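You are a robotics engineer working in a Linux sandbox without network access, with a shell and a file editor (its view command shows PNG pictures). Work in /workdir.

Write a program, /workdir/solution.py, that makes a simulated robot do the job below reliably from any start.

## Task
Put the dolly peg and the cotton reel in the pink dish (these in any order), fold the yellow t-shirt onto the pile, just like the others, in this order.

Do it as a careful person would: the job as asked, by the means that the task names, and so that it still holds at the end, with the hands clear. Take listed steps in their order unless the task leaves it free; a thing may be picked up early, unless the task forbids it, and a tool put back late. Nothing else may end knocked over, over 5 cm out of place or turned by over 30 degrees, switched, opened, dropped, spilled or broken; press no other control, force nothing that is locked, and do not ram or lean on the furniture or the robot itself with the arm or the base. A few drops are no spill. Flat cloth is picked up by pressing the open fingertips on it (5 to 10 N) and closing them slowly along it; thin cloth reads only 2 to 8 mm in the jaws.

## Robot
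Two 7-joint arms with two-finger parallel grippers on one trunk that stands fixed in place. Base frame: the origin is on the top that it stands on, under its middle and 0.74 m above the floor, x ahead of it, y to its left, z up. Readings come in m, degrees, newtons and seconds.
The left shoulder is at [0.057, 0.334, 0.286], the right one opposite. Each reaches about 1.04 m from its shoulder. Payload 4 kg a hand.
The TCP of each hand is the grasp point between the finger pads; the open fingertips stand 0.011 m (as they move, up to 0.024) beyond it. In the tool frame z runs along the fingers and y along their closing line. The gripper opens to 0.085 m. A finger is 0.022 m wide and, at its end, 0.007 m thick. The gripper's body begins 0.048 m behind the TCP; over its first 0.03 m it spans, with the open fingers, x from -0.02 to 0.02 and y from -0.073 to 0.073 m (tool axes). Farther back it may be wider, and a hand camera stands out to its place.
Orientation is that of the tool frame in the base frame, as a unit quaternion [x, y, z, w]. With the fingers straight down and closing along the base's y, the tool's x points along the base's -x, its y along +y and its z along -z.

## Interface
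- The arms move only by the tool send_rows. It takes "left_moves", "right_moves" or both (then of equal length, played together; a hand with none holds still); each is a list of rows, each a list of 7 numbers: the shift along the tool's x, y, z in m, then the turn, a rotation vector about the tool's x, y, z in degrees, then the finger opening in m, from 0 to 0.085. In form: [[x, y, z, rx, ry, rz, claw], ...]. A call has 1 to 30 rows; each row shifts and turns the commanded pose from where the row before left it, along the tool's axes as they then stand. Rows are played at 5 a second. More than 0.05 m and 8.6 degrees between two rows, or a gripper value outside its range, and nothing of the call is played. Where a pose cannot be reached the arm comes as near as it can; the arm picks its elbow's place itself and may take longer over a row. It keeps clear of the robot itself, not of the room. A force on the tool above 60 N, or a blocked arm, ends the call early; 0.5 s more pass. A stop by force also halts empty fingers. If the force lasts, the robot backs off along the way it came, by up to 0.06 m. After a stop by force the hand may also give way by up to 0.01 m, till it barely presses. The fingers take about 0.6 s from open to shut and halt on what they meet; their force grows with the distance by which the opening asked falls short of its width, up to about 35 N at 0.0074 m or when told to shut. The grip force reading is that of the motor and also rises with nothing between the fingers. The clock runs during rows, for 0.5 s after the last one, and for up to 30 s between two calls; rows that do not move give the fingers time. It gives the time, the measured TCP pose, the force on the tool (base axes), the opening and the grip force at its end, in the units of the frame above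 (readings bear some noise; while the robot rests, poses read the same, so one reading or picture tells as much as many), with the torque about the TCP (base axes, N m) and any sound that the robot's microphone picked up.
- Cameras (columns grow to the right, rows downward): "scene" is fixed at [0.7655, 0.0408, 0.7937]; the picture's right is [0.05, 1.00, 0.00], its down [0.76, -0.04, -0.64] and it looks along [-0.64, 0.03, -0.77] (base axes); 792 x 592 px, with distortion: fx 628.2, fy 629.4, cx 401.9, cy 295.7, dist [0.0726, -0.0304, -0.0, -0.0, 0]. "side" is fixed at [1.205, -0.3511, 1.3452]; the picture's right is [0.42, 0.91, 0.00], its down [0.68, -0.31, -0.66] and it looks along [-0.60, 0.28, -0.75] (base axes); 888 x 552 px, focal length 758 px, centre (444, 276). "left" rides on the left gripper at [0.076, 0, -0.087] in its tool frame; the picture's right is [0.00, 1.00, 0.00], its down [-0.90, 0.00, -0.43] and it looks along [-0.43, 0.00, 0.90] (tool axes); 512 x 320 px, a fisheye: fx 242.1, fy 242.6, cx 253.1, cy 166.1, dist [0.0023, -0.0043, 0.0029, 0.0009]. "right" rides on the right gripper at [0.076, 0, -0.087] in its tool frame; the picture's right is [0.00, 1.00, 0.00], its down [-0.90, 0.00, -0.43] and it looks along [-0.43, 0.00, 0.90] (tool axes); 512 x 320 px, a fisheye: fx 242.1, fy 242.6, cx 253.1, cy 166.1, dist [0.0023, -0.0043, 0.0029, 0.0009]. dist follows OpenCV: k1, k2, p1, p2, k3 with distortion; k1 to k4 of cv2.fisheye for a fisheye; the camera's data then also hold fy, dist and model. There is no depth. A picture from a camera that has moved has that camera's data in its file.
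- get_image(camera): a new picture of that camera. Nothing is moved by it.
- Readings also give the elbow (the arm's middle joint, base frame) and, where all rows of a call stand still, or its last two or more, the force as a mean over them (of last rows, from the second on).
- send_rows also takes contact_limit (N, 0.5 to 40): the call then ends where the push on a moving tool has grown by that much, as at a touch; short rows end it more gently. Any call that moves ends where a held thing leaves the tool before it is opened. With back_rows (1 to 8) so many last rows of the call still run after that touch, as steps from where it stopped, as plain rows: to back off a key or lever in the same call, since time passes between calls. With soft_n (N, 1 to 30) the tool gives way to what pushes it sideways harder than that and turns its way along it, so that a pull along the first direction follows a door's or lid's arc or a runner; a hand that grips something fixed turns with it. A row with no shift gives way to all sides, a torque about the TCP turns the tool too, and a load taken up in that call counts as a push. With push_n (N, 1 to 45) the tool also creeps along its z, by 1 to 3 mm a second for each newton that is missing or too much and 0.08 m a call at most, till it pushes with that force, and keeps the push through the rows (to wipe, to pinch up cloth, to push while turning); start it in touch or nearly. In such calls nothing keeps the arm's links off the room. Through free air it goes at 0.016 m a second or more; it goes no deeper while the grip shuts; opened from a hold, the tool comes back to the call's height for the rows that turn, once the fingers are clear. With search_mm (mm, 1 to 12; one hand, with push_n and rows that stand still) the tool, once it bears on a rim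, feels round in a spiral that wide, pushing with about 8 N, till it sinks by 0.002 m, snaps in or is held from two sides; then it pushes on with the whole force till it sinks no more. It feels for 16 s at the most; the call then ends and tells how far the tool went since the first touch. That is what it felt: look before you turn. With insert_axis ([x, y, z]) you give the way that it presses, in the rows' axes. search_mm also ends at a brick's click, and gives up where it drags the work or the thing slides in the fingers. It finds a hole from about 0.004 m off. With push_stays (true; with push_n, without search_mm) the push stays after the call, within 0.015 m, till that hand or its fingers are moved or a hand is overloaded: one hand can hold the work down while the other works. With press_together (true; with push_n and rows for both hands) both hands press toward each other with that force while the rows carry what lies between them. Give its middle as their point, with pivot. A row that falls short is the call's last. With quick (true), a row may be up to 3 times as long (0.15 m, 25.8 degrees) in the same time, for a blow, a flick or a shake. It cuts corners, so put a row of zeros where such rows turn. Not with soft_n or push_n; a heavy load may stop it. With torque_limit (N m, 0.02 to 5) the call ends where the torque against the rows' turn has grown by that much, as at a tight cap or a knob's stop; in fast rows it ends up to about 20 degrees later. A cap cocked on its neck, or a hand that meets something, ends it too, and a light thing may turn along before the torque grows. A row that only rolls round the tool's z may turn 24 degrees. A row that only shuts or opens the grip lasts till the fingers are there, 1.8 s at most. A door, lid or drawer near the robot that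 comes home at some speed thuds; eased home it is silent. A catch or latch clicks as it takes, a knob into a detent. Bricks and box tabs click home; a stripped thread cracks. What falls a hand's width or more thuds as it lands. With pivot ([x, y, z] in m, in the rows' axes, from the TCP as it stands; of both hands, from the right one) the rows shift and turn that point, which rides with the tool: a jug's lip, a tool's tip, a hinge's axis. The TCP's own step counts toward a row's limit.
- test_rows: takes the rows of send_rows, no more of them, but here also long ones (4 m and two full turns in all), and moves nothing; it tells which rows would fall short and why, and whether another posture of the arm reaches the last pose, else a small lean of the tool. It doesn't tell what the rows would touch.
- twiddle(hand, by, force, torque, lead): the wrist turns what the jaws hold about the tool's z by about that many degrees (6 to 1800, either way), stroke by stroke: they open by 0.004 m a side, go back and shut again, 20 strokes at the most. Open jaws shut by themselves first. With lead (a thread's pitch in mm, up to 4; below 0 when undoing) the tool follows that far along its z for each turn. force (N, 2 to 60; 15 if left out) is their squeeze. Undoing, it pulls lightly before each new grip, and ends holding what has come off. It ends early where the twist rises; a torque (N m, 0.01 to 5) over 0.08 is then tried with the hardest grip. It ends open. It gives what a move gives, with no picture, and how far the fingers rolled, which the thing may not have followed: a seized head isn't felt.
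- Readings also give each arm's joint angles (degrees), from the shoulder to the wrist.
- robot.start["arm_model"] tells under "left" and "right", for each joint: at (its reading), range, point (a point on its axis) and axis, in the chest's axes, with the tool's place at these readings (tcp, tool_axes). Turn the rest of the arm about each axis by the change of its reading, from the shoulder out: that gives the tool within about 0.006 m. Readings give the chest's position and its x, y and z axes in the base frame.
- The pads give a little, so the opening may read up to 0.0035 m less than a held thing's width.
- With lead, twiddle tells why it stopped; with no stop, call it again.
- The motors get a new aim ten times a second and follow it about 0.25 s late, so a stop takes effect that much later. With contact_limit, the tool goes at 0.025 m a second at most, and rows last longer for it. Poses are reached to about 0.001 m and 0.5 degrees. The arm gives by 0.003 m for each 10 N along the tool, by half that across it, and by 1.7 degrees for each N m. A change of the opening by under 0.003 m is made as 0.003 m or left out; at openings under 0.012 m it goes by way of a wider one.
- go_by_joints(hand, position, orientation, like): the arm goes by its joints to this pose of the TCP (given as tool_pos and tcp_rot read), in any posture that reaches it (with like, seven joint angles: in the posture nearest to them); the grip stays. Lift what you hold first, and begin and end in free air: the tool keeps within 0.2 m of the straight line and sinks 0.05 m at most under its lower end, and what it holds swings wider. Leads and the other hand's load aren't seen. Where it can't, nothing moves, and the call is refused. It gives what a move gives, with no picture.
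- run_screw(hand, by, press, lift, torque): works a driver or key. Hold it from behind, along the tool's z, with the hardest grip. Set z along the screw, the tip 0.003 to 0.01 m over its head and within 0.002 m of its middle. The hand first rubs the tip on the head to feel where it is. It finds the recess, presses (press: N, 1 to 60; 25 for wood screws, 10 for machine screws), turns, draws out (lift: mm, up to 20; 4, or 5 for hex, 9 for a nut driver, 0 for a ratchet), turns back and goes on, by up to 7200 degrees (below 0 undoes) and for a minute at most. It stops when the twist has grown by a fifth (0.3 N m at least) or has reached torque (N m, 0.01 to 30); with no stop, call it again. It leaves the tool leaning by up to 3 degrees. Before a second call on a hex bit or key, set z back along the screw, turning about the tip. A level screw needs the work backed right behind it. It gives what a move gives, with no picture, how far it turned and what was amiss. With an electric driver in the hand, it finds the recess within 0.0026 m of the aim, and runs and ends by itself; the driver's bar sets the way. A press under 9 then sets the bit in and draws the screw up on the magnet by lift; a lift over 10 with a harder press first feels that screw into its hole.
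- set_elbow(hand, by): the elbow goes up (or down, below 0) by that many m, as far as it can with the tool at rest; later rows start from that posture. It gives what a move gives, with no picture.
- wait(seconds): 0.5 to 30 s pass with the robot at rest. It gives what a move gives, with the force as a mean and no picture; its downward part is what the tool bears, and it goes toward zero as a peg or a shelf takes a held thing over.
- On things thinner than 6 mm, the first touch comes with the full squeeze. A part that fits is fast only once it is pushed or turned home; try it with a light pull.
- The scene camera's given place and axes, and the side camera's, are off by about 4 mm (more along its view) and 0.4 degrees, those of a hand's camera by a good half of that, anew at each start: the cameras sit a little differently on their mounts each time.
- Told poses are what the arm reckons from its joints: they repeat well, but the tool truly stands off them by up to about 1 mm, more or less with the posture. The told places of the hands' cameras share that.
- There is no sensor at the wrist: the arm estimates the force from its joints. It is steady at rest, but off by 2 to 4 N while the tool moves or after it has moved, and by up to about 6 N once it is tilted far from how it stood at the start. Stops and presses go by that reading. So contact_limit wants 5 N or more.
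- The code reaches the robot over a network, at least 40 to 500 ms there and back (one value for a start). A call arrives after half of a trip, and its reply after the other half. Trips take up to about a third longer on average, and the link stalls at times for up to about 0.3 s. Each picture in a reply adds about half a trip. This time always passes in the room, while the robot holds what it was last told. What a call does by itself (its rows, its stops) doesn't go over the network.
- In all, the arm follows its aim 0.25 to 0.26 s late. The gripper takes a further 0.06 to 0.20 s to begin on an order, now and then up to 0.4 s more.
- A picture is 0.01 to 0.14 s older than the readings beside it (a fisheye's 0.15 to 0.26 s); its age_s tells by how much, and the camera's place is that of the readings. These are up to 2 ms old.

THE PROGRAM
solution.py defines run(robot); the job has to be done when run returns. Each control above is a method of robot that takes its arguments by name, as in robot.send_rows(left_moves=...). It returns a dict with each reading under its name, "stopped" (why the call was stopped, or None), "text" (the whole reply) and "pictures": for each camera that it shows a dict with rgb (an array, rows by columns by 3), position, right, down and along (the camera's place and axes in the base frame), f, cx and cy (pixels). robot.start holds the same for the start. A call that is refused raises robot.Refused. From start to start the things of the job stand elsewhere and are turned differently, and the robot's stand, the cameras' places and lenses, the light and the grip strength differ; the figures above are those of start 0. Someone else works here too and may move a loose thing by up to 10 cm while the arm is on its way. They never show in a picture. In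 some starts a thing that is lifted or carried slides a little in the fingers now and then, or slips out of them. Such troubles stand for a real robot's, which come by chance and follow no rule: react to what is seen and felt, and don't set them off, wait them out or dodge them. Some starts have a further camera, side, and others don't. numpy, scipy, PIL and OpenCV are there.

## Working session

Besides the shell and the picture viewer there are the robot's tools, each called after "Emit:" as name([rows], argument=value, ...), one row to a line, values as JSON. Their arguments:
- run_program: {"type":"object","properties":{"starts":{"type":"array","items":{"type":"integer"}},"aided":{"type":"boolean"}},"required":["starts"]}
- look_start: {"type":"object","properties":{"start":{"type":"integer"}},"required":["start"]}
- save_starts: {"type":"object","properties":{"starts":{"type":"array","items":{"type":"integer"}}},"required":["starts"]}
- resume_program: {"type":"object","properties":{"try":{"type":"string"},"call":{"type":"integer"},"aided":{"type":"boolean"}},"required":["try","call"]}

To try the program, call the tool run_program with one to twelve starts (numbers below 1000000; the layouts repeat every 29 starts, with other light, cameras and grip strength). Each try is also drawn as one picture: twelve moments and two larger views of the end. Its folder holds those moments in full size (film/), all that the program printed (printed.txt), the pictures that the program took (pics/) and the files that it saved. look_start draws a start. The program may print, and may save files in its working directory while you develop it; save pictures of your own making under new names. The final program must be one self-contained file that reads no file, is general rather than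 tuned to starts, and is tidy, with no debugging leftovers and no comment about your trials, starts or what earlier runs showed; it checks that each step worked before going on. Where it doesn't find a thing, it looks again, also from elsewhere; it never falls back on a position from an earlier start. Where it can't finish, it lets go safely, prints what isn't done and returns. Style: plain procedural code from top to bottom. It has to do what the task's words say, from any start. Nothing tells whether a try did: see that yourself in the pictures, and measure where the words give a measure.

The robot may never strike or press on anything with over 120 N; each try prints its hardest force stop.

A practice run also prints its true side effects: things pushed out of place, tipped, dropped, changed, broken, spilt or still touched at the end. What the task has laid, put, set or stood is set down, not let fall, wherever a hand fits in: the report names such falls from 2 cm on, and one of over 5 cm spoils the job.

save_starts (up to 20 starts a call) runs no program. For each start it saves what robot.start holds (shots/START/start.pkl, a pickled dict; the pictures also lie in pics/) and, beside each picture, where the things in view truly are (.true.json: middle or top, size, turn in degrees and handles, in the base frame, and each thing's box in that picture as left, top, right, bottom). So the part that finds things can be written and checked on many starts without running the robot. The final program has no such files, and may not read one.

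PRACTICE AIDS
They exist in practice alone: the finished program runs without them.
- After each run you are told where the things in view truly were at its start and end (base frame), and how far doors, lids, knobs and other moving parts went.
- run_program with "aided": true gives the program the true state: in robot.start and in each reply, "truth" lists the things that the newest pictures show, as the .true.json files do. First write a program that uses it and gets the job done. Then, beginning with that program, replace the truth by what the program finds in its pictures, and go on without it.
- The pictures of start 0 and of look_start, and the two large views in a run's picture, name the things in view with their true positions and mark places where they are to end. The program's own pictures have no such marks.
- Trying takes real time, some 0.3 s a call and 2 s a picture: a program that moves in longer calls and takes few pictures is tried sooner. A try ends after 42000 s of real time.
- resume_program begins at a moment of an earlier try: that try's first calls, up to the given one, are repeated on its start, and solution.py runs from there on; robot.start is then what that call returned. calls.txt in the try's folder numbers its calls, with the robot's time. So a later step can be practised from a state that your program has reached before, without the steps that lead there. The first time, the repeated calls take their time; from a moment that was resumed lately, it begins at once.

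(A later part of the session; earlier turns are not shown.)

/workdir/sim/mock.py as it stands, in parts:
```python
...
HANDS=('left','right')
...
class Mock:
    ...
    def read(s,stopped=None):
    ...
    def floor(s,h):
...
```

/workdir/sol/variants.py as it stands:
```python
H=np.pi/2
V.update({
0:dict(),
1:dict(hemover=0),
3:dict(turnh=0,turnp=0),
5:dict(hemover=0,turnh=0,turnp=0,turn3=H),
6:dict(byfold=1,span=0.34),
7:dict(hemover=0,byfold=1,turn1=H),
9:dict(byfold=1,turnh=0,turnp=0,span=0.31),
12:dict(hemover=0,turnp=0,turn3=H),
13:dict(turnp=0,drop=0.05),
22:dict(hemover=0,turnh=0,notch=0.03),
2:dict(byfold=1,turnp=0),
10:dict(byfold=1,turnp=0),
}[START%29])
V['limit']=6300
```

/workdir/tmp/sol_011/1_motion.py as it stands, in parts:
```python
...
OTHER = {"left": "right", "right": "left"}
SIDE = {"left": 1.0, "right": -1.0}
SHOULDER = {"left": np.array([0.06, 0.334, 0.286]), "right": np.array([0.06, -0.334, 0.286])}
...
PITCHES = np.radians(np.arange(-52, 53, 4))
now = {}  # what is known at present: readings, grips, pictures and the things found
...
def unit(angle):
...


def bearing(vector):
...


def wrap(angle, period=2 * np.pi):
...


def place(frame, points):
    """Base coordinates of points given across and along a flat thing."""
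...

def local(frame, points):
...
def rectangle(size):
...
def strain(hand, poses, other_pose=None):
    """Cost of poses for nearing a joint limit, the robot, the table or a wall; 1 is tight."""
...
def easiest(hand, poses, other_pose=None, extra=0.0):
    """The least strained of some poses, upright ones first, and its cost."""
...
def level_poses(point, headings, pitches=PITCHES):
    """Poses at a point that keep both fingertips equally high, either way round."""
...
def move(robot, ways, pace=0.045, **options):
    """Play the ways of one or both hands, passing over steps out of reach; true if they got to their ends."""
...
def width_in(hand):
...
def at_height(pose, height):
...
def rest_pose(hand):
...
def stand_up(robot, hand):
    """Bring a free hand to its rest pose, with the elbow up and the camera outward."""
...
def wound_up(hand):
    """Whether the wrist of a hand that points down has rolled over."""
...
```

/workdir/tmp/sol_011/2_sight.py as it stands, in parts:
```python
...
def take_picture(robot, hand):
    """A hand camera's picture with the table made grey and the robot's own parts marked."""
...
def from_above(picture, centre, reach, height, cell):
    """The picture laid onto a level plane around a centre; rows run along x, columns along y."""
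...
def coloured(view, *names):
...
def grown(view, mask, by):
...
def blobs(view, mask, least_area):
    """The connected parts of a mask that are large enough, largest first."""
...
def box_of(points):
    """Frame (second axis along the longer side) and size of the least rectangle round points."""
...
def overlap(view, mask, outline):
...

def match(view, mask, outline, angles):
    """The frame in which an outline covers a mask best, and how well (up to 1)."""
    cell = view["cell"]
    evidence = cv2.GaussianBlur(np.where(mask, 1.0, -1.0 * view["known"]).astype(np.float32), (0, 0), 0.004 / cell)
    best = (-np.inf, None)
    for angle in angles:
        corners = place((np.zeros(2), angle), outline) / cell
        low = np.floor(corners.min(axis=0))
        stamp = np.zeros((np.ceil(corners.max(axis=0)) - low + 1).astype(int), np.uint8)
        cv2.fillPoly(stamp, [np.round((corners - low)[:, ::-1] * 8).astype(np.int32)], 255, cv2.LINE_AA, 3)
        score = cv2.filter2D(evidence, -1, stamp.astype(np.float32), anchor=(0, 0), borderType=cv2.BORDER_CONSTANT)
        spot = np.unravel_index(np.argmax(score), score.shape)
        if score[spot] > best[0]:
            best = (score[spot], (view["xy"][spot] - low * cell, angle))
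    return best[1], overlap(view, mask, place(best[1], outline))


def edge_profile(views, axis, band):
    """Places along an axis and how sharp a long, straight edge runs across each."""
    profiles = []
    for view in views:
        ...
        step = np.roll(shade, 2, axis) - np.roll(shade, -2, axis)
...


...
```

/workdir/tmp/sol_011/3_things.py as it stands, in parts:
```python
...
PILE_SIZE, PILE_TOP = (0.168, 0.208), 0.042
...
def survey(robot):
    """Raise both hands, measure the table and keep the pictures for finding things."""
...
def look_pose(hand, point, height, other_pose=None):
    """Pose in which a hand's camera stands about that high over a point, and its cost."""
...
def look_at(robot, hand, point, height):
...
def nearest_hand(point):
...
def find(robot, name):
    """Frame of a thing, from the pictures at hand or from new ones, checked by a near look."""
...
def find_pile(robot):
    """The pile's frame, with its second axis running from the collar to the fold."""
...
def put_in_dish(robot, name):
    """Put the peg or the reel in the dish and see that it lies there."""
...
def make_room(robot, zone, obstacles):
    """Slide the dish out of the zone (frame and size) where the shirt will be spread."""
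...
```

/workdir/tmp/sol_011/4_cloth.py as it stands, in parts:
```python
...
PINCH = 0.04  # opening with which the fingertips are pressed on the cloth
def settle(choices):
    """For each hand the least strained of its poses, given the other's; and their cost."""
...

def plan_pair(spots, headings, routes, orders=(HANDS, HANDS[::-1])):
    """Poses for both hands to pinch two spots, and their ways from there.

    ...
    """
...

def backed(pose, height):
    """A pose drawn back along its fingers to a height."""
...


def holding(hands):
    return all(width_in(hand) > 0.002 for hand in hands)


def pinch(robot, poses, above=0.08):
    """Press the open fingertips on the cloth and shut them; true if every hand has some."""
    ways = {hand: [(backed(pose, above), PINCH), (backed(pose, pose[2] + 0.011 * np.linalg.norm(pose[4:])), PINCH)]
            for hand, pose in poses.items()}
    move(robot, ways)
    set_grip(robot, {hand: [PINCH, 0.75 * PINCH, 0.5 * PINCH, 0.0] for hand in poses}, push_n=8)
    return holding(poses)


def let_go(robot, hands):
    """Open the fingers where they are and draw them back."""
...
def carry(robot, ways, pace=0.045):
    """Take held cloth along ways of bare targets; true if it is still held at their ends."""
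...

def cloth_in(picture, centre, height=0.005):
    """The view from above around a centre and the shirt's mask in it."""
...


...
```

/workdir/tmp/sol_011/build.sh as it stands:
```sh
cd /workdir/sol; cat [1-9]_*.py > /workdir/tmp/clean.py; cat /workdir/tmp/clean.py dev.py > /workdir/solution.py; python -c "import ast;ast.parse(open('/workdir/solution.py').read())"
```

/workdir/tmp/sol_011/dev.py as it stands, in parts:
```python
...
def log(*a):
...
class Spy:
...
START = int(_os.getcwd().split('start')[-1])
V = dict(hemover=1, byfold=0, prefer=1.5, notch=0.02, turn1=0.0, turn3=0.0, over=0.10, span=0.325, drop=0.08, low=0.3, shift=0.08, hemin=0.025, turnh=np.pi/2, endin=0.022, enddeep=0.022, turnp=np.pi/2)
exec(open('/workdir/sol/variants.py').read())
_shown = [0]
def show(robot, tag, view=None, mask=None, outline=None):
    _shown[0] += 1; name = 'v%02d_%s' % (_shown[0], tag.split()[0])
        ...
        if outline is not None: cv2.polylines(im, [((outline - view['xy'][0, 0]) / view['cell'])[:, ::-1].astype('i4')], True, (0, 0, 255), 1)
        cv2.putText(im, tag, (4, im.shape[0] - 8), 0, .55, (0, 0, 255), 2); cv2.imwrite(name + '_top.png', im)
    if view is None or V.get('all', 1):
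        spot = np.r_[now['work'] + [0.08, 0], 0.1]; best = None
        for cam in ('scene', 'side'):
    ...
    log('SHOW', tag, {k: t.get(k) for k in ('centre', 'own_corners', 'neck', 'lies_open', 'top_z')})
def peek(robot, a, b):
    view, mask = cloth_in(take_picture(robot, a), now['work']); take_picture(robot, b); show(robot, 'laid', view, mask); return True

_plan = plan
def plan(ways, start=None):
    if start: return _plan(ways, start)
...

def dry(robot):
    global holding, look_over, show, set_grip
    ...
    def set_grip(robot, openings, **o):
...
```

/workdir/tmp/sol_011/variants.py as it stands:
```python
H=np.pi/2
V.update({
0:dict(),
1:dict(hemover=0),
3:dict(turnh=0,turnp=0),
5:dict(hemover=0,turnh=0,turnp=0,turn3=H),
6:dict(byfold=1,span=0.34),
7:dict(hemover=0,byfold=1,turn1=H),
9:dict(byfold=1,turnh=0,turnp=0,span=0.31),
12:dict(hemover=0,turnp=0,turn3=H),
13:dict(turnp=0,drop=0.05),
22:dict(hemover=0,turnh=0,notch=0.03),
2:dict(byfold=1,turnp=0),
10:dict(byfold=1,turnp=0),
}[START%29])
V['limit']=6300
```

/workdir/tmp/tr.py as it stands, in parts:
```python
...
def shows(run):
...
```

View /workdir/tmp/g.png

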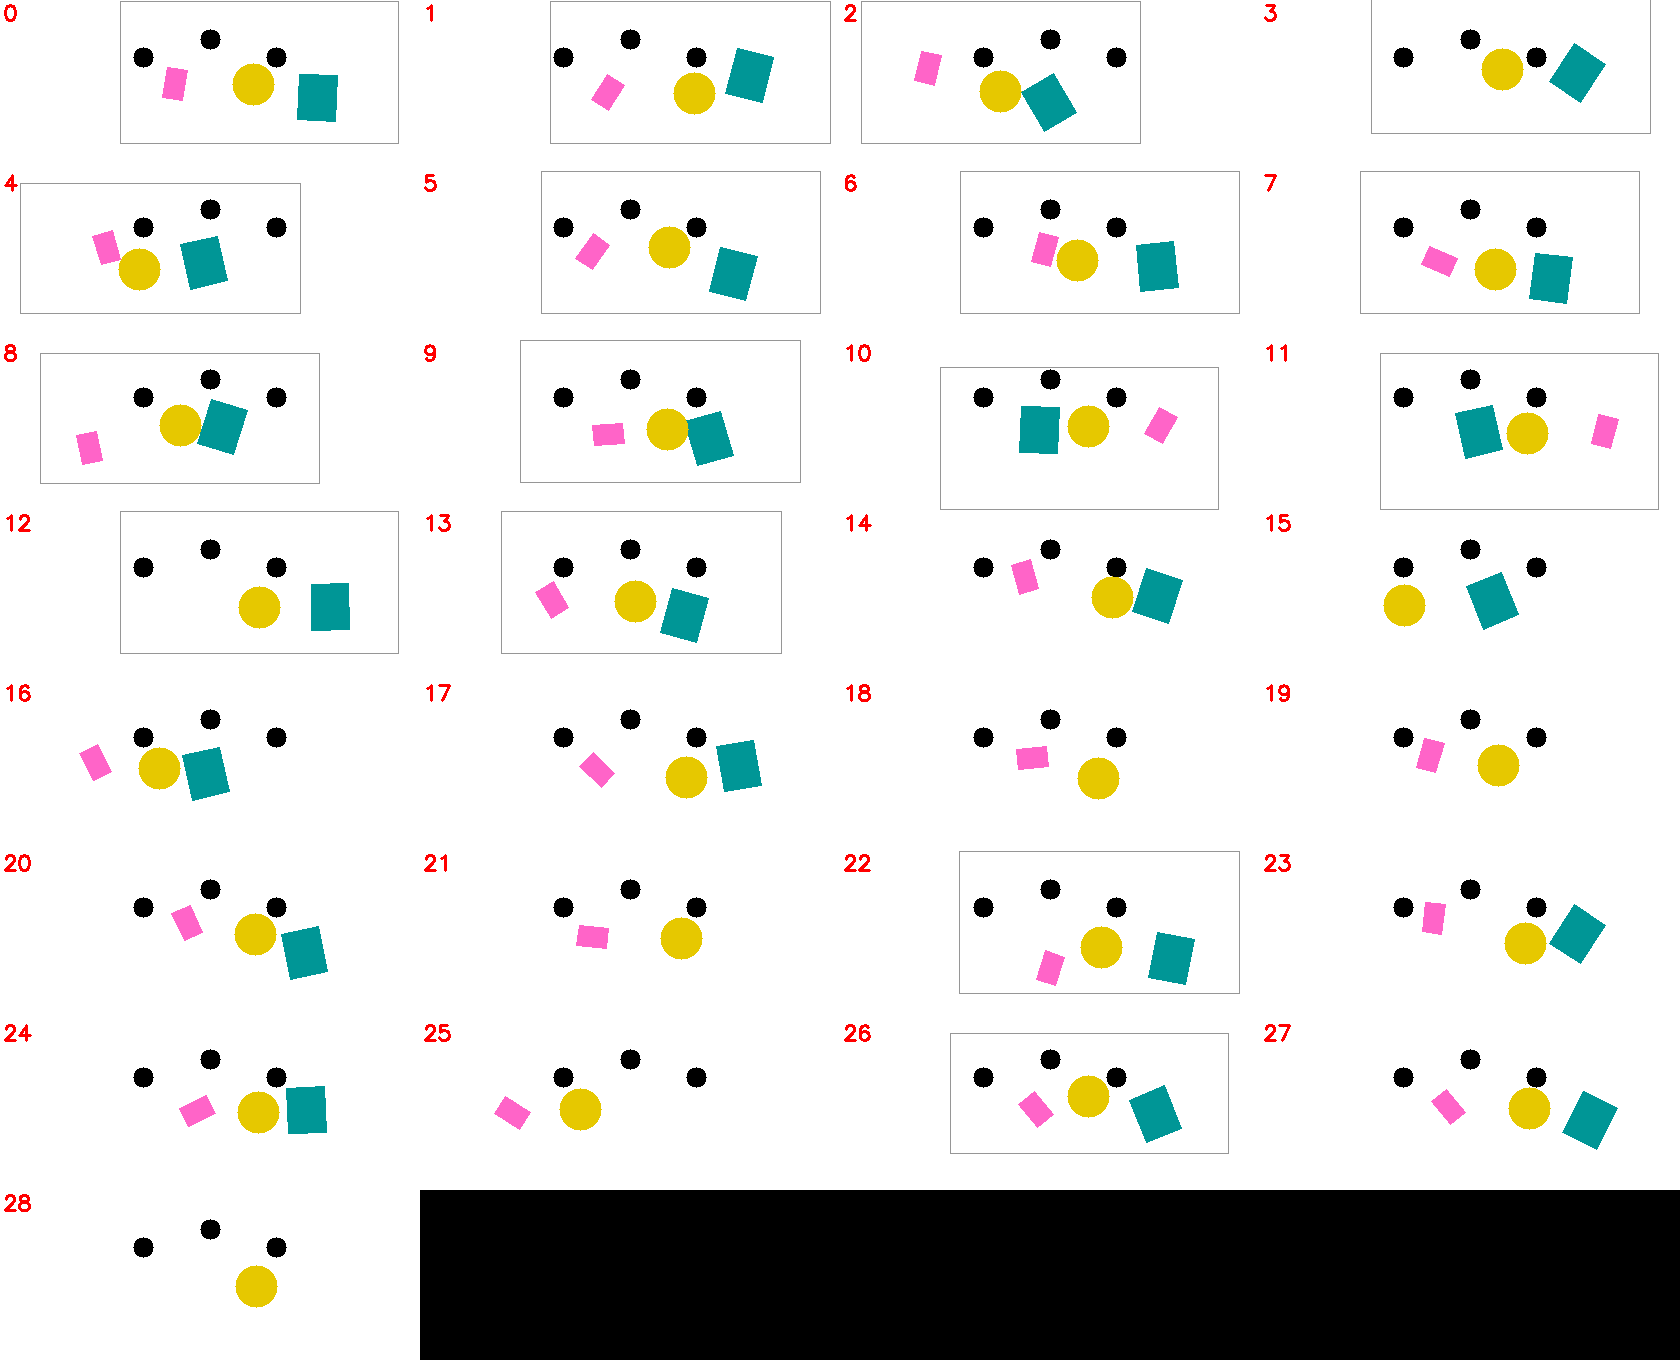

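```bash
cd /workdir; python - <<'E'
import re
p='sol/2_sight.py';s=open(p).read()
old=s[s.index('def match('):s.index('def edge_profile')]
new='''def match(view, mask, outline, angles, traced=0):
    """The frame in which an outline covers a mask best, and how well (up to 1).

    With traced, only the rim along so many of the outline's first points counts.
    """
    cell = view["cell"]
    evidence = cv2.GaussianBlur(np.where(mask, 1.0, -1.0 * view["known"]).astype(np.float32), (0, 0), 0.004 / cell)
    best = (-np.inf, None)
    for angle in angles:
        corners = place((np.zeros(2), angle), outline) / cell
        low = np.floor(corners.min(axis=0) - 0.03 / cell)
        stamp, rim = np.zeros((2, *(corners.max(axis=0) + 0.03 / cell - low + 1).astype(int)), np.uint8)
        corners = np.round((corners - low)[:, ::-1] * 8).astype(np.int32)
        stamp = cv2.fillPoly(stamp, [corners], 255, cv2.LINE_AA, 3).astype(np.float32) / 255
        if traced:
            stamp = (2 * stamp - 1) * cv2.polylines(rim, [corners[:traced]], False, 1, int(0.05 / cell), shift=3)
        score = cv2.filter2D(evidence, -1, stamp / np.abs(stamp).sum(), anchor=(0, 0), borderType=cv2.BORDER_CONSTANT)
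        spot = np.unravel_index(np.argmax(score), score.shape)
        if score[spot] > best[0]:
            best = (score[spot], (view["xy"][spot] - low * cell, angle))
    return best[1], best[0] if traced else overlap(view, mask, place(best[1], outline))


'''
open(p,'w').write(s.replace(old,new))

p='sol/4_cloth.py';s=open(p).read()
head=s[:s.index('def cloth_in')].replace('width_in(hand) > 0.002','width_in(hand) > 0.001')
old=head[head.index('def plan_pair'):head.index('def backed')]
head=head.replace(old,'''def plan_pair(spots, headings, routes, orders):
    """Cost and poses for both hands to pinch two spots, and their ways from there.

    Of the headings the first is preferred. A route lists places, each with the hand's turn by then.
    """
    starts = []
    for hands in orders:
        for rank, given in enumerate(headings):
            options = []
            for hand, spot in zip(hands, spots):
                outward = bearing(spot[:2] - SHOULDER[hand][:2])
                first = outward + wrap(given - outward, np.pi)
                options.append([first, first - np.pi * np.sign(first - outward)])
            for pair in [(a, b) for a in options[0] for b in options[1]]:
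                takes, cost = settle({hand: np.array([[*spot, heading, *(pitch * unit(heading))] for pitch in PITCHES])
                                      for hand, spot, heading in zip(hands, spots, pair)})
                rolls = sum((takes[hand][3] - now[hand][3]) ** 2 for hand in hands)
                ways = {hand: np.array(route) + [0, 0, 0, takes[hand][3]] for hand, route in zip(hands, routes)}
                starts.append((cost + 0.02 * rolls + 1.5 * rank, takes, ways))
    best = (np.inf,)
    for cost, takes, ways in sorted(starts, key=lambda entry: entry[0]):
        if cost < best[0]:
            tracks = plan({hand: [(target, None) for target in way] for hand, way in ways.items()}, takes)
            cost += max(sum(strain(hand, tracks[hand][k, :6], tracks[OTHER[hand]][k, :6])[0] for hand in HANDS)
                        for k in range(len(tracks["left"])))
            cost += 0.3 * sum((tracks[hand][-1, 4:6] ** 2).sum() for hand in HANDS)
            best = min(best, (cost, takes, ways), key=lambda entry: entry[0])
    log('pair %.2f' % best[0], *[f'{h} {best[1][h]} -> {best[2][h][-1]}' for h in best[1]])
    return best


''')
head=head.replace('''def pinch(robot, poses, above=0.08):
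    """Press the open fingertips on the cloth and shut them; true if every hand has some."""
    ways = {hand: [(backed(pose, above), PINCH), (backed(pose, pose[2] + 0.011 * np.linalg.norm(pose[4:])), PINCH)]
            for hand, pose in poses.items()}
    move(robot, ways)
    set_grip(robot, {hand: [PINCH, 0.75 * PINCH, 0.5 * PINCH, 0.0] for hand in poses}, push_n=8)
    return holding(poses)
''','''def pinch(robot, poses, opening=PINCH):
    """Press the open fingertips on the cloth and shut them; true if every hand has some."""
    move(robot, {hand: [(backed(pose, pose[2] + 0.085), opening),
                        (backed(pose, pose[2] + 0.011 * np.linalg.norm(pose[4:])), opening)] for hand, pose in poses.items()})
    set_grip(robot, {hand: opening * np.array([1, 0.75, 0.5, 0]) for hand in poses}, push_n=8)
    return holding(poses)
''')
rest='''def put_down(robot):
    """After a mishap, trail whatever is still held onto the table and let go of it."""
    held = [hand for hand in HANDS if holding([hand])]
    x, y = now["work"]
    if any(now[hand][2] > 0.1 for hand in held):
        ys = {hand: np.clip(now[hand][1], y - 0.2, y + 0.2) for hand in held}
        carry(robot, {hand: [at_height(now[hand][:3], 0.56), [x + 0.17, ys[hand], 0.56], [x + 0.17, ys[hand], 0.42],
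                             [x - 0.09, ys[hand], 0.03]] for hand in held})
    low = [hand for hand in HANDS if hand in held or now[hand][2] < 0.1]
    if low:
        let_go(robot, low)


# ---------------------------------------------------------------- seeing the shirt

# Half the flat shirt, across from its middle and down from its shoulders.
HALF = np.array([(0, 0.018), (0.05, 0), (0.146, 0.022), (0.255, 0.076), (0.215, 0.166), (0.15, 0.14), (0.15, 0.42)])
PACKET_SIZE = (0.176, 0.217)
FOLD = 0.087  # the side folds lie this far from the middle
ONE_SIDE_FOLDED = np.r_[[(-0.05, 0)], HALF, [(0.1, 0.42), (-FOLD, 0.42), (-FOLD, 0.008)]]


def cloth_in(pictures, centre, height=0.005):
    """The view from above around a centre, pieced from pictures, and the shirt's mask in it."""
    view = from_above(pictures[0], centre, 0.44, height, 0.002)
    for picture in pictures[1:]:
        more, missing = from_above(picture, centre, 0.44, height, 0.002), ~view["seen"]
        for key in ("rgb", "hsv", "known", "seen"):
            view[key][missing] = more[key][missing]
    parts = blobs(view, grown(view, grown(view, coloured(view, "yellow"), -0.004), 0.004), 0.004)
    mask = np.zeros(view["known"].shape, np.uint8)
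    for part in parts:
        cv2.drawContours(mask, [rim_of(part)], 0, 1, -1)
    return view, mask > 0


def rim_of(mask):
    return max(cv2.findContours(mask.astype(np.uint8), cv2.RETR_EXTERNAL, cv2.CHAIN_APPROX_NONE)[0], key=len)


def look_over(robot, centre, height, level=0.005):
    """The view from above and the shirt's mask, from as many places as it takes to show all of it."""
    pictures, aim = [], np.array(centre)
    for _ in range(3):
        hand = nearest_hand(aim)
        aside = rest_pose(OTHER[hand])
        aside[1] = SIDE[OTHER[hand]] * max(0.26, SIDE[OTHER[hand]] * aim[1] + 0.38)
        ways = {hand: [(look_pose(hand, aim, height, aside)[0], 0.0)], OTHER[hand]: [(aside, 0.0)]}
        move(robot, ways)
        if any(wound_up(name) for name in HANDS):
            rest(robot, HANDS)
            for name in filter(wound_up, HANDS):
                stand_up(robot, name)
            move(robot, ways)
        pictures.append(take_picture(robot, hand))
        view, mask = cloth_in(pictures, centre, level)
        cut = grown(view, mask, 0.008) & ~view["seen"]
        if cut.sum() < 15:
            break
        aim = (aim + view["xy"][cut].mean(axis=0)) / 2
    return view, mask


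def corner_of(view, mask, direction, inset):
    """A spot just inside the mask's farthest point in a direction, and the corner's direction."""
    points = view["xy"][mask]
    tip = points[np.argmax(points @ direction)]
    outward = bearing(tip - points[np.linalg.norm(points - tip, axis=1) < 0.045].mean(axis=0))
    return tip - inset * unit(outward), outward


def farthest_corner(view, mask, start):
    points = view["xy"][mask] - start
    return corner_of(view, mask, unit(bearing(points[np.argmax(np.linalg.norm(points, axis=1))])), 0.017)


def notch_of(view, mask):
    """A spot just inside the deepest notch of a heap, where its layers part."""
    outline = rim_of(mask)
    hull = cv2.convexHull(outline)
    column, row = max(outline[:, 0], key=lambda point: cv2.pointPolygonTest(hull, point.astype(float), True))
    outward = bearing(view["xy"][row, column] - view["xy"][mask].mean(axis=0))
    return view["xy"][row, column] - V["notch"] * unit(outward), outward


def find_side(view, mask):
    """Frame of the shirt, which of its sides lies spread out (1 or -1), and how well that fits."""
    coarse = {key: value if key == "cell" else value[::2, ::2] for key, value in view.items()}
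    coarse["cell"] *= 2
    fits = []
    for sign in (1, -1):
        outline = np.insert(ONE_SIDE_FOLDED, 7, (0.15, 0.3), axis=0) * [sign, 1]
        frame, _ = match(coarse, mask[::2, ::2], outline, np.radians(np.arange(0, 360, 6)), 8)
        frame, fit = match(view, mask, outline, frame[1] + np.radians(np.arange(-4, 4.1, 1)), 8)
        fits.append((frame, sign, fit))
    return max(fits, key=lambda entry: entry[2])


def side_spots(view, mask, frame, sign):
    """Where to pinch the sleeve and the hem corner of a side, or None."""
    spots = []
    mask = mask & (view["xy"][..., 0] < now["table"][1][0] - 0.006)
    for corner, direction, reach in ((HALF[3], (0.94, -0.34), 0.09), (HALF[6], (0.6, 0.8), 0.15)):
        close = mask & (np.linalg.norm(view["xy"] - place(frame, corner * [sign, 1]), axis=-1) < reach)
        if not close.any():
            return None
        spots.append(corner_of(view, close, place((0, frame[1]), np.array(direction) * [sign, 1]), 0.018)[0])
    return np.array(spots)


def folded_edge(view, mask, frame, sign):
    """How far from the shirt's middle its folded side runs, at the shoulders and at the hem."""
    across, along = (local(frame, view["xy"][mask]) * [-sign, 1]).T
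    marks = np.arange(0.04, 0.39, 0.02)
    return np.polyval(np.polyfit(marks, [across[np.abs(along - mark) < 0.005].max(initial=0) for mark in marks], 1), [0, 0.42])


def face_up(view, mask):
    """Whether the print on the shirt's chest shows."""
    return (coloured(view, "blue") & grown(view, mask, 0.01)).sum() * view["cell"] ** 2 > 0.0003


# ---------------------------------------------------------------- spreading the shirt

def choose_work_place():
    """Keep where the shirt's middle will lie, and the hands for its collar end and its hem."""
    low, high = now["table"]
    side = np.sign(now["pile"][0][1] - (low[1] + high[1]) / 2)
    edge = (side * place(now["pile"], rectangle(PILE_SIZE))[:, 1]).min()
    now["work"] = np.array([min(high[0] - 0.225, 0.27), side * min(0.02, edge - 0.255)])
    now["hands"] = HANDS if now["work"][1] > -0.2 else HANDS[::-1]


def hang_and_lay(ends):
    """Routes that hang the shirt up in front of the table and draw it inward, to two places."""
    front = now["table"][1][0]
    out = min(front + 0.1, now["room"][1][0] - 0.07)
    low = 0.5 if out < front + 0.05 else 0.3
    routes = []
    for x, y in ends:
        drop = x - ends[:, 0].min()
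        routes.append([[front - 0.12, y, 0.56 - drop], [out, y, 0.56 - drop], [out, y, low - drop],
                       [0.4 * out + 0.6 * ends[:, 0].min() + 0.7 * drop, y, 0.2 - 0.7 * drop], [x, y, 0.02]])
    return routes


def draw_out(robot, spot, outward, height):
    """Hang the shirt from a spot, trail it over the table, take its far corner too and lay it between the hands."""
    (first, second), (x, y) = now["hands"], now["work"]
    side = SIDE[first]
    aside = np.r_[0.38, -side * max(0.26, 0.33 - side * spot[1], 0.55 - side * y), 0.36, 0, 0, 0]
    pose, _ = easiest(first, level_poses([*spot, height], outward + np.radians([-30, -15, 0, 15, 30])), aside)
    move(robot, {first: [(at_height(now[first], max(now[first][2], 0.2)), None)], second: [(aside, None)]})
    if not pinch(robot, {first: pose}):
        return
    start, end = np.array([[x + 0.07, y - side * 0.23], [x + 0.07, y + side * 0.23]])
    middle = 0.6 * spot + 0.4 * start
    if not carry(robot, {first: [[*spot, 0.15], [*middle, 0.42], [*start, 0.56], [*start, 0.44], [*end, 0.05]]}):
        return
    view, mask = cloth_in([look_at(robot, second, start + [0, side * 0.06], 0.36)], now["work"], 0.01)
    show(robot, 'trail', view, mask)
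    if not mask.any():
        return
    spot, outward = farthest_corner(view, mask, now[first][:2])
    pose, _ = easiest(second, level_poses([*spot, 0.008], outward + np.radians([-20, 0, 20])))
    if pinch(robot, {second: pose}):
        span = min(np.linalg.norm(now[first][:3] - now[second][:3]) - 0.02, 0.46)
        routes = hang_and_lay(np.array([[x - 0.09, y + SIDE[hand] * span / 2] for hand in HANDS]))
        carry(robot, {hand: [at_height(now[hand][:3], 0.1), *route] for hand, route in zip(HANDS, routes)})


def fold_over(frame, sign, grips):
    """Routes that lay a side of the shirt over its middle, for fingertips at two places on it."""
    return [[[*place(frame, [sign * (FOLD + 0.005), along]), 0.9 * (across - FOLD) + 0.008],
             [*place(frame, [sign * (2 * FOLD - across), along]), 0.018]] for across, along in grips]


def lay_flat(robot, frame, sign, spots):
    """Hang the shirt by a sleeve and the hem corner below it, lay it flat and fold that side in.

    False if the hands can't take it that way round.
    """
    near, (x, y) = SIDE[now["hands"][0]], now["work"]
    sleeve = np.clip(local(frame, spots[0]) * [sign, 1], (0.19, 0.05), (0.24, 0.1))
    apart = np.linalg.norm(spots[0] - spots[1]) + V["extra"]
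    hem = (0.137, min(sleeve[1] + np.sqrt(max(apart ** 2 - (sleeve[0] - 0.137) ** 2, 0)), 0.407 + V["extra"]))
    grips = np.array([sleeve, hem]) - [V["gather"], 0]
    goal = (np.array([x, y + near * 0.21]), -near * np.pi / 2)
    turn = wrap(goal[1] - frame[1])
    routes = [[[*spot, 0.1, 0]] + [[*point, turn] for point in lay + fold] for spot, lay, fold in
              zip(spots, hang_and_lay(place(goal, grips * [near, 1])), fold_over(goal, near, grips))]
    for k in (1, 2, 3): routes[1][k][2] -= V["tilt"]
    cost, takes, ways = plan_pair(np.c_[spots, [0.008] * 2], [frame[1]], routes, [now["hands"]])
    log('grips', grips.ravel(), 'goal', goal)
    if cost > 8 or abs(turn) > 2.0:
        return False
    if pinch(robot, takes) and carry(robot, {hand: way[:4] for hand, way in ways.items()}):
        show(robot, 'hang')
        if carry(robot, {hand: way[4:-2] for hand, way in ways.items()}):
            show(robot, 'laid')
            carry(robot, {hand: way[-2:] for hand, way in ways.items()}, 0.03)
    return True


# ---------------------------------------------------------------- folding

def fold_far_side(robot, frame, sign, spots, edge):
    """Draw the shirt outward by its open side and fold that in, abreast of the other fold."""
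    ends = place(frame, [[sign * (FOLD - edge[0]), 0], [sign * (FOLD - edge[1]), 0.42]])
    frame = (ends[0], bearing(ends[1] - ends[0]))
    grips = local(frame, spots) * [sign, 1] - [V["gather2"], 0]
    goal = (frame[0] + [V["shift"], 0], frame[1])
    routes = [[[*point, 0] for point in ([*spot, 0.018], [*place(goal, grip * [sign, 1]), 0.018], *fold)]
              for spot, grip, fold in zip(spots, grips, fold_over(goal, sign, grips))]
    _, takes, ways = plan_pair(np.c_[spots, [0.008] * 2], [frame[1]], routes, [now["hands"]])
    now["shirt"] = goal
    return pinch(robot, takes) and carry(robot, ways, 0.035)


def measure(view, mask, like):
    """Frame at the middle of a folded shirt, turned about like another, its size and how square it is."""
    points = view["xy"][mask]
    angle = like[1] + wrap(box_of(points)[0][1] - like[1], np.pi / 2)
    low, high = np.percentile(local((0, angle), points), [0.5, 99.5], axis=0)
    return (place((0, angle), (low + high) / 2), angle), high - low, len(points) * view["cell"] ** 2 / np.prod(high - low)


def fold_in_half(robot):
    """Lay the hem end of the strip on its collar end."""
    view, mask = look_over(robot, place(now["shirt"], [0, 0.21]), 0.5, 0.008)
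    if not mask.any():
        return False
    box, size, fill = measure(view, mask, (0, now["shirt"][1] + np.pi * V["hemover"]))
    show(robot, 'strip %.3f %.3f %.2f' % (*size, fill), view, mask, place(box, rectangle(size)))
    inside = local(box, view["xy"][mask])
    end = inside[inside[:, 1] < 0.05 - size[1] / 2]
    sides = np.percentile(end[:, 0], [1, 99]) + [V["hemin"], -V["hemin"]]
    spots = np.array([[across, end[np.abs(end[:, 0] - across) < 0.012, 1].min(initial=0.05 - size[1] / 2) + 0.014]
                      for across in sides])
    routes = []
    for spot in spots:
        goal = np.array([spot[0] - sides.mean(), size[1] / 2 - V["short"]])
        routes.append([[*place(box, spot + share * (goal - spot)), height, 0]
                       for share, height in ((0.03, 0.025), (0.25, 0.115), (0.5, 0.155), (0.75, 0.115), (1, 0.028))])
    _, takes, ways = plan_pair(np.c_[place(box, spots), [0.012] * 2], box[1] + np.array([np.pi / 2, 0]), routes,
                               [HANDS, HANDS[::-1]])
    now["shirt"] = (place(box, [0, size[1] / 4]), box[1])
    return pinch(robot, takes) and carry(robot, ways, 0.035)


def plan_transfer(box, size):
    """Hand and poses to lift the folded shirt by its fold and to draw it onto the pile, collar up."""
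    pile, grip = now["pile"], V["deep"] - size[1] / 2
    length, last = size[1] + V["longer"], PACKET_SIZE[1] / 2 - V["endin"]
    top = PILE_TOP + length + 0.03
    begin, over = place(box, [0, grip + 0.07]), place(pile, [0, last - length - 0.015])
    lay = [(over, top), (over, top - 0.04)] + [
        (place(pile, [0, last - length * (1 - np.sin(angle))]), PILE_TOP + V["endz"] + (length - 0.02) * np.cos(angle))
        for angle in np.radians([20, 45, 68, 90])]
    choices = []
    for hand in HANDS:
        idle = rest_pose(OTHER[hand]) + [0, SIDE[OTHER[hand]] * 0.3, 0, 0, 0, 0]
        for take in level_poses([*place(box, [0, grip]), 0.03], [box[1] + np.pi / 2], np.radians([-30, -15, 0, 15, 30])):
            pitch, least = take[4:] @ unit(take[3]), wrap(pile[1] + np.pi * (1 - V["hemover"]) - box[1])
            for turn in (least, least - 2 * np.pi * np.sign(least)):
                steps = [(take[:2], 0.05, 0)] + [(begin + share * (over - begin), top, share * turn)
                                                 for share in np.arange(0, 1, 0.125)] + [(*step, turn) for step in lay]
                poses, costs = zip(*[easiest(hand, [
                    [*point, height, take[3] + by, *(pitch * unit(take[3] + by) + sway * unit(take[3] + by + np.pi / 2))]
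                    for sway in np.radians(np.arange(-40, 41, 5))], idle) for point, height, by in steps])
                choices.append((easiest(hand, [take], idle)[1] + max(costs) + 0.05 * abs(turn), hand, take, poses, idle))
    log('transfer %.2f' % min(c[0] for c in choices))
    return min(choices, key=lambda choice: choice[0])[1:]


def put_on_pile(robot):
    view, mask = look_over(robot, now["shirt"][0], 0.42, 0.02)
    if not mask.any():
        return False
    box, size, fill = measure(view, mask, now["shirt"])
    show(robot, 'packet %.3f %.3f %.2f' % (*size, fill), view, mask, place(box, rectangle(size)))
    hand, take, poses, idle = plan_transfer(box, size)
    move(robot, {hand: [(at_height(now[hand], max(now[hand][2], 0.2)), None)], OTHER[hand]: [(idle, None)]})
    if not (pinch(robot, {hand: take}, V["open"]) and carry(robot, {hand: poses[:-5]}, 0.04)):
        return False
    show(robot, 'over')
    return carry(robot, {hand: poses[-5:]}, 0.025)


def fold_sides(robot):
    """Spread the shirt face down, as often as it takes, and fold both its sides in."""
    centre = None
    for _ in range(V["rounds"]):
        if centre is None:
            heap = find(robot, "shirt")
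            if heap is None:
                return False
            view, mask = cloth_in([now["latest"]], heap[0], 0.025)
        else:
            view, mask = look_over(robot, centre, 0.52)
        if not mask.any():
            centre = None
            continue
        centre, middle = now["work"] + [0.06, 0], view["xy"][mask].mean(axis=0)
        frame, sign, fit = find_side(view, mask)
        spots = side_spots(view, mask, frame, sign) if fit > V["fit"] else None
        edge = folded_edge(view, mask, frame, sign)
        whole = overlap(view, mask, place(frame, ONE_SIDE_FOLDED * [sign, 1]))
        show(robot, 'look %.2f %.2f %d %.3f %.3f' % (fit, whole, face_up(view, mask), *edge), view, mask, place(frame, ONE_SIDE_FOLDED * [sign, 1]), spots)
        if spots is None:
            spot, outward = farthest_corner(view, mask, middle)
            if np.linalg.norm(spot - middle) < 0.13:
                draw_out(robot, *notch_of(view, mask), 0.018)
            else:
                draw_out(robot, spot, outward, 0.012)
        elif whole > V["whole"] and not face_up(view, mask) and (np.abs(edge - FOLD) < V["edge"]).all():
            if fold_far_side(robot, frame, sign, spots, edge):
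                put_down(robot)
                return True
        elif not lay_flat(robot, frame, sign, spots):
            draw_out(robot, spots[0], bearing(spots[0] - middle), 0.008)
        put_down(robot)
    return False
'''
open(p,'w').write(head+rest)
E
cat > sol/9_run.py <<'E'


def run(robot):
    begin(robot)
    survey(robot)
    log('table', now['table'], now['room'])
    now['pile'] = find_pile(robot)
    log('pile', now['pile'][0], np.degrees(now['pile'][1]))
    heap = find(robot, 'shirt')
    view = from_above(now['latest'], heap[0], 0.2, 0.025, 0.01)
    obstacles = view['xy'][coloured(view, 'yellow', 'teal')]
    for name in ('reel', 'peg'):
        ok = put_in_dish(robot, name)
        print(name, ok, end=' ')
    choose_work_place()
    zone = ((now['work'] + [0.03, 0], np.pi / 2), (0.6, 0.5))
    print('room', make_room(robot, zone, obstacles) and make_room(robot, zone, obstacles), np.round(now['dish'][0], 2), end=' ')
    shirt(robot)


def shirt(robot, steps=(fold_sides, fold_in_half, put_on_pile)):
    for step in steps:
        ok = step(robot)
        log('STEP', step.__name__, ok)
        if step is not fold_sides: put_down(robot)
        if not ok:
            print('failed', step.__name__)
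            show(robot, 'failed')
            return
    view, mask = look_over(robot, now['pile'][0], 0.42, 0.06)
    box, size, fill = measure(view, mask, now['pile'])
    show(robot, 'end %.3f %.3f %.2f' % (*size, fill), view, mask, place(now['pile'], rectangle(PACKET_SIZE)))
    log('END', local(now['pile'], box[0]), np.degrees(box[1] - now['pile'][1]))
E
python - <<'E'
p='/workdir/sol/dev.py';s=open(p).read()
a=s.index('V = dict(');b=s.index('\n',a)
s=s[:a]+"V = dict(notch=0.02, extra=0.0, gather=0.014, gather2=0.014, tilt=0.0, shift=0.07, hemover=1, hemin=0.024, short=0.06, deep=0.018, longer=-0.01, endin=0.012, endz=0.02, open=0.05, rounds=7, fit=0.6, whole=0.83, edge=(0.02, 0.03))"+s[b:]
s=s.replace("def show(robot, tag, view=None, mask=None, outline=None):","def show(robot, tag, view=None, mask=None, outline=None, spots=None):")
s=s.replace("        cv2.putText(im, tag,","        for p in ([] if spots is None else spots): cv2.circle(im, tuple(int(v) for v in ((p - view['xy'][0, 0]) / view['cell'])[::-1]), 4, (255, 0, 255), -1)\n        cv2.putText(im, tag,")
s=s.replace("spot = np.r_[now['work'] + [0.08, 0], 0.1]; best = None","spot = np.r_[now['pile'][0] if tag[:3] in ('end', 'ove') else now['work'] + [0.08, 0], 0.1]; best = None")
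s=s[:s.index('def peek')]+s[s.index('\n_plan = plan'):s.index('def dry(')]
open(p,'w').write(s)
E
echo "" > sol/variants.py; sh sol/build.sh; cat sim/mock.py | sed -n 1,159p
```

```text
import sys,os,pickle,copy,time,numpy as np,cv2
sys.path[:0]=['/workdir/sim','/workdir/tmp']
from scipy.spatial.transform import Rotation as Rot
from cloth import Cloth,draw,HALF
from cam import project
from layouts import layout
HANDS=('left','right')
class Refused(Exception): pass
def ext(w): return np.interp(w,[0,.02,.04,.06,.085],[.024,.0238,.0225,.019,.011])
def boxmesh(c,half,yaw):
    a=np.radians(yaw);R=np.array([[np.cos(a),-np.sin(a),0],[np.sin(a),np.cos(a),0],[0,0,1]]);return obox(np.array(c),R,half)
def obox(c,R,half):
    o=[]
    for k in range(3):
        for s in(-1,1):
            q=np.zeros((4,3));q[:,k]=s;q[:,(k+1)%3]=[1,1,-1,-1];q[:,(k+2)%3]=[1,-1,-1,1];q=c+(q*half)@R.T;o+=[q[[0,1,2]],q[[0,2,3]]]
    return np.array(o)
class Mock:
    Refused=Refused
    def __init__(s,n=13,c=.017,mut=.6,muc=.6,seed=0,state=None,out='/workdir/tmp/mock',quiet=False):
        s.rng=np.random.RandomState(seed);s.out=out;s.quiet=quiet;s.st=st=pickle.load(open(f'/workdir/shots/{n%29}/start.pkl','rb'));s.L=L=layout(n%29)
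        s.hold={};s.cl=Cloth(c,mut,muc);s.t=0;s.film=[];s.calls=0
        s.p={h:np.array(st[h+'_tool_pos'],float) for h in HANDS};s.R={h:Rot.from_quat(st[h+'_tcp_rot']) for h in HANDS};s.w={h:.085 for h in HANDS};s.g={h:None for h in HANDS};s.w0={h:.085 for h in HANDS}
        t=L['table'];s.tab=([(t[0]+t[1])/2,(t[2]+t[3])/2,-.02],[(t[1]-t[0])/2,(t[3]-t[2])/2,.02],0)
        P=L['folded teal t-shirt'];s.pile=([*P['centre'][:2],.021],[.0945,.1145,.021],P['yaw'])
        s.cl.boxes([s.tab,s.pile]+[([.06,y,0],[.045,.045,.3],0) for y in(.33,-.33)]+[([-.03,0,0],[.045,.045,.3],0)])
        if state is not None: s.cl.X[:,:3]=state
        else: s.heap(L['yellow t-shirt']['centre'][:2],seed)
        s.awake=-9
        s.start=dict(st);s.start.update(s.read());s.start['pictures']=st['pictures']
    def heap(s,at,seed):
        f='/workdir/sim/heap%d.npy'%seed
        if not os.path.exists(f):
            c=Cloth(.017,.6,.6);c.boxes([([0,0,-.02],[2,2,.02],0)]);r=np.random.RandomState(seed);i=[r.randint(c.n)];p=c.X[i,:3].astype(float);p[0,2]=.55;c.advance(600,i,p);c.advance(300,i,p)
            for z in np.linspace(.5,.07,8): c.advance(70,i,np.array([[*(p[0,:2]+r.randn(2)*.035),z]]))
            c.advance(300);np.save(f,c.X[:,:3])
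        X=np.load(f);X[:,:2]+=at-X[:,:2].mean(0);s.cl.X[:,:3]=X
    def flat(s,origin,yaw,up=1):
        a=np.radians(yaw);v=np.array([np.cos(a),np.sin(a)]);u=up*np.array([v[1],-v[0]]);s.cl.X[:,:2]=origin+s.cl.U[:,:1]*u+s.cl.U[:,1:]*v;s.cl.X[:,2]=.002;s.cl.V[:]=0
    def truth(s):
        X=s.cl.X[:,:3].astype(float);a=s.cl.at
        T=[dict(name='yellow t-shirt',centre=X.mean(0).round(3).tolist(),own_corners=X[[a(.15,.42),a(-.15,.42),a(-.255,.076),a(.255,.076)]].round(3).tolist(),neck=X[a(0,.018)].round(3).tolist(),lies_open=0,top_z=float(X[:,2].max()))]
        return T+[v for k,v in s.L.items() if isinstance(v,dict) and 'yellow' not in k]
    def read(s,stopped=None):
        r=dict(time=round(s.t,2),stopped=stopped,text='',pictures={},truth=s.truth())
        for h in HANDS:
            r.update({h+'_tool_pos':s.p[h].round(4).tolist(),h+'_tcp_rot':s.R[h].as_quat().round(4).tolist(),h+'_force':[0,0,0],h+'_opening':max(s.w[h],.004 if s.g[h] else 0),h+'_finger_force':20.,h+'_joint angles':[0]*7,h+'_elbow':[0,0,0]})
        return r
    def tip(s,h): return s.p[h]+s.R[h].apply([0,0,ext(s.w[h])])
    def catch(s,h):
        X=s.cl.X[:,:3].astype(float);tip=s.tip(h);y=s.R[h].apply([0,1,0]);x=np.cross(y,[0,0,-1]);w=s.w[h]
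        d=X-tip;a,b=d@x,d@y;k=np.where((abs(a)<.0135)&(abs(b)<w/2+.004)&(d[:,2]>-.012)&(d[:,2]<.05))[0]
        if len(k): s.g[h]=dict(ids=k,a=a[k],b=b[k],z=X[k,2]-X[k,2].min(),w=w,loc=s.R[h].inv().apply(d[k]),R=s.R[h],x=x,y=y)
    def held(s,h):
        g=s.g[h];half=g['w']/2+.004;f=np.clip(s.w[h]/g['w'],0,1);b=g['b'];lay=np.minimum(g['z'],.012)
        q=g['a'][:,None]*g['x']+(b*max(f,.12)+np.sign(b)*lay*.4*(1-f))[:,None]*g['y'];q[:,2]=(half-abs(b))*np.sqrt(1-f*f)+g['z']*f+lay*(1-f)*.5
        return s.tip(h)+s.R[h].apply(g['R'].inv().apply(q))
    def run(s,T,goal):
        n=max(1,int(round(T/.04)));P0=dict(s.p);R0=dict(s.R);W0=dict(s.w)
        for k in range(1,n+1):
            for h,(p,R,w) in goal.items():
                s.p[h]=P0[h]+(p-P0[h])*k/n;s.R[h]=R0[h]*Rot.from_rotvec((R0[h].inv()*R).as_rotvec()*k/n)
                if w<s.w[h]-1e-4 and not s.g[h] and s.w[h]>.015 and s.tip(h)[2]<.09: s.catch(h)
                if w>s.w[h] and s.w[h]>.008: s.g[h]=None
                s.w[h]+=np.clip(w-s.w[h],-.0055,.0055);s.rigid(h,w)
            s.sim(10)
    def rigid(s,h,w):
        tip=s.p[h]+s.R[h].apply([0,0,.024]);x=s.R[h].apply([0,1,0]);yaw=np.degrees(np.arctan2(x[1],x[0]));k=s.hold.get(h)
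        if k:
            t=s.L[k[0]]
            if w>k[3]: del s.hold[h];print('   put',k[0],np.round(t['centre'],3));t['centre'][2]=t['size'][2]/2+.002;return
            old=np.array(t['centre']),t['yaw'];t['centre']=(s.p[h]+s.R[h].apply(k[1])).tolist();t['yaw']=yaw+k[2];s.w[h]=k[3]
            if 'dish' in k[0]:
                for n in('dolly peg','cotton reel'):
                    o=s.L[n];d=np.array(o['centre'])-old[0]
                    if np.hypot(*d[:2])<.06: o['centre']=(t['centre']+Rot.from_euler('z',t['yaw']-old[1],degrees=True).apply(d)).tolist();o['yaw']+=t['yaw']-old[1]
        elif w<s.w[h] and tip[2]<.03:
            for n,wd in(('dolly peg',.015),('cotton reel',.031),('pink dish',.005)):
                t=s.L.get(n)
                if not t: continue
                d=Rot.from_euler('z',-t['yaw'],degrees=True).apply(tip-t['centre'])
                if s.w[h]<wd+.006 and (np.hypot(*d[:2])<.012 if wd>.01 else abs(max(abs(d[0])-.047,abs(d[1])-.072))<.008): s.hold[h]=(n,s.R[h].inv().apply(t['centre']-s.p[h]),t['yaw']-yaw,wd);break
    def sim(s,n):
        H=[h for h in HANDS if s.g[h]];s.t+=n*.004
        if H: s.cl.advance(n,np.concatenate([s.g[h]['ids'] for h in H]),np.concatenate([s.held(h) for h in H]));s.awake=s.t
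        elif s.t-getattr(s,'awake',0)<1.5: s.cl.advance(n)
    def floor(s,h):
        t=s.tip(h);c,half,yaw=s.pile;a=np.radians(yaw);d=t[:2]-c[:2]
        return .042 if abs(d@[np.cos(a),np.sin(a)])<half[0] and abs(d@[-np.sin(a),np.cos(a)])<half[1] else 0
    def send_rows(s,left_moves=None,right_moves=None,push_n=None,quick=False,**kw):
        M={h:np.array(m,float) for h,m in zip(HANDS,(left_moves,right_moves)) if m is not None};n={len(m) for m in M.values()};s.calls+=1
        if len(n)!=1 or not 1<=max(n)<=30: raise Refused('row count')
        for m in M.values():
            k=3 if quick else 1
            if np.linalg.norm(m[:,:3],axis=1).max()>.0499*k or np.linalg.norm(m[:,3:6],axis=1).max()>8.6*k or m[:,6].min()<0 or m[:,6].max()>.085: raise Refused('row too long')
        if push_n:
            s.run(.3,{h:(s.p[h]+[0,0,s.floor(h)+.003-s.tip(h)[2]],s.R[h],s.w[h]) for h in M})
        for k in range(max(n)):
            goal={h:(s.p[h]+s.R[h].apply(m[k,:3]),s.R[h]*Rot.from_rotvec(np.radians(m[k,3:6])),m[k,6]) for h,m in M.items()}
            s.run(.2,goal);s.check()
        s.run(.64,{h:(s.p[h],s.R[h],M[h][-1,6]) for h in M});s.t-s.awake<2 and s.frame()
        return s.read()
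    def check(s):
        for h in HANDS:
            if s.tip(h)[2]<s.floor(h)-.006: print('  !! tip below surface',h,s.tip(h).round(3))
        if all(s.g.values()):
            a,b=(s.g[h]['ids'] for h in HANDS);d=np.linalg.norm(s.cl.U[a][:,None]-s.cl.U[b],axis=2).min();e=np.linalg.norm(s.tip('left')-s.tip('right'))
            if e>d+.035: print('  !! overstretch %.3f of %.3f'%(e,d))
    def go_by_joints(s,hand,position,orientation,like=None):
        s.p[hand]=np.array(position);s.R[hand]=Rot.from_quat(orientation);return s.read()
    def wait(s,seconds): s.run(seconds,{});return s.read()
    def mesh(s,skip=None):
        X=s.cl.X[:,:3].astype(float);T=[X[s.cl.T]];N=np.cross(T[0][:,1]-T[0][:,0],T[0][:,2]-T[0][:,0]);C=[np.tile([215,170,20.],(len(N),1))]
        def add(t,col): T.append(t);C.append(np.tile(np.array(col,float),(len(t),1)))
        for h in HANDS:
            R=s.R[h].as_matrix()
            for sg in(-1,1): add(obox(s.p[h]+R@[0,sg*(s.w[h]/2+.004),ext(s.w[h])-.035],R,[.011,.0035,.035]),(40,40,40))
            if h!=skip: add(obox(s.p[h]+R@[0,0,-.1],R,[.03,.045,.05]),(50,50,50))
        for n,col in (('dolly peg',(200,170,115)),('cotton reel',(200,170,115)),('pink dish',(215,125,160))):
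            t=s.L.get(n)
            if not t: continue
            c,z=np.array(t['centre']),np.array(t['size'])/2
            if 'dish' in n:
                a=np.radians(t['yaw']);u=np.array([np.cos(a),np.sin(a),0]);v=np.array([-u[1],u[0],0])
                for k in(-1,1): add(boxmesh(c+k*u*.047,[.003,.075,.0175],t['yaw']),col);add(boxmesh(c+k*v*.072,[.05,.003,.0175],t['yaw']),col)
                for i in(-2,-1,0,1,2):
                    for j in(-1,0,1): add(boxmesh(c*[1,1,0]+u*j*.03+v*i*.028-[0,0,.004],[.016,.015,.002],t['yaw']),col)
            elif 'peg' in n:
                a=np.radians(t['yaw'])
                for k in(-1,0,1): add(boxmesh(c+k*.032*np.array([np.cos(a),np.sin(a),0]),[.016,.008,.008],t['yaw']),col)
            else:
                for yaw in(0,30,60):
                    add(boxmesh(c,[.0105,.0105,.015],yaw),(40,90,170))
                    for k in(-1,1): add(boxmesh(c+[0,0,k*.018],[.012,.012,.003],yaw),col)
        return np.concatenate(T),np.concatenate(C)
    def render(s,c,W,H,skip=None):
        im=np.zeros((H,W,3),'u1');im[:]=(165,120,80);pos=np.array(c['position'])
        def poly(P,col):
            P=np.concatenate([np.linspace(a,b,30) for a,b in zip(P,np.roll(P,-1,0))]);d=P-pos;x,y,z=d@c['right'],d@c['down'],d@c['along']
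            if c.get('model')=='fisheye': r=np.hypot(x,y)+1e-9;k=np.arctan2(r,z)/r
            else: k=1/np.maximum(z,.05)
            cv2.fillPoly(im,[(np.c_[x*k*c['f']+c['cx'],y*k*c.get('fy',c['f'])+c['cy']]*8).astype('i4')],col,8,3)
        t=s.L['table'];poly(np.array([[t[0],t[2],0],[t[1],t[2],0],[t[1],t[3],0],[t[0],t[3],0.]]),(205,205,205))
        q=boxmesh(*s.pile)[-2:];poly(np.r_[q[0],q[1][2:]],(50,160,145))
        T,C=s.mesh(skip);N=np.cross(T[:,1]-T[:,0],T[:,2]-T[:,0]);N/=np.linalg.norm(N,axis=1)[:,None]+1e-12;sh=.45+.55*abs(N@[.3,.3,.9])
        u,v=project(c,T);ok=(u!=-9).all(1);uv=(np.stack([u,v],-1)*8).astype('i4');D=(T.mean(1)-pos);D=np.linalg.norm(D,axis=1)
        for k in np.argsort(-D):
            if ok[k]: cv2.fillConvexPoly(im,uv[k],tuple(map(float,C[k]*sh[k])),8,3)
        return im
    def get_image(s,camera):
        c={k:v for k,v in s.st['pictures'][camera if camera in s.st['pictures'] else 'scene'].items() if k!='rgb'};H,W=s.st['pictures'][camera if camera in s.st['pictures'] else 'scene']['rgb'].shape[:2]
        if camera in HANDS:
            R=s.R[camera];c.update(position=s.p[camera]+R.apply([.076,0,-.087]),right=R.apply([0,1,0]),down=R.apply([-.903,0,-.43]),along=R.apply([-.43,0,.903]))
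        s.run(.3,{});c['rgb']=s.render(c,W,H,camera);s.pics=getattr(s,'pics',0)+1;cv2.imwrite('pic%03d_%s.png'%(s.pics,camera),c['rgb'][...,::-1]);return dict(pictures={camera:c},stopped=None,text='',truth=s.truth(),time=s.t)
    def view(s,centre=None,el=50,f=520):
        X=s.cl.X[:,:3].mean(0) if centre is None else np.array(centre);e=np.radians(el);al=np.array([-np.cos(e),0,-np.sin(e)])
        c=dict(position=X-al*.9,right=np.array([0,1,0.]),down=np.cross(al,[0,1,0.]),along=al,f=f,cx=200,cy=160);im=s.render(c,400,320)[...,::-1].copy()
        cv2.putText(im,'%d t=%.1f'%(s.calls,s.t),(250,14),0,.5,(255,0,0),1);return im
    def frame(s): s.film.append(s.view())
```

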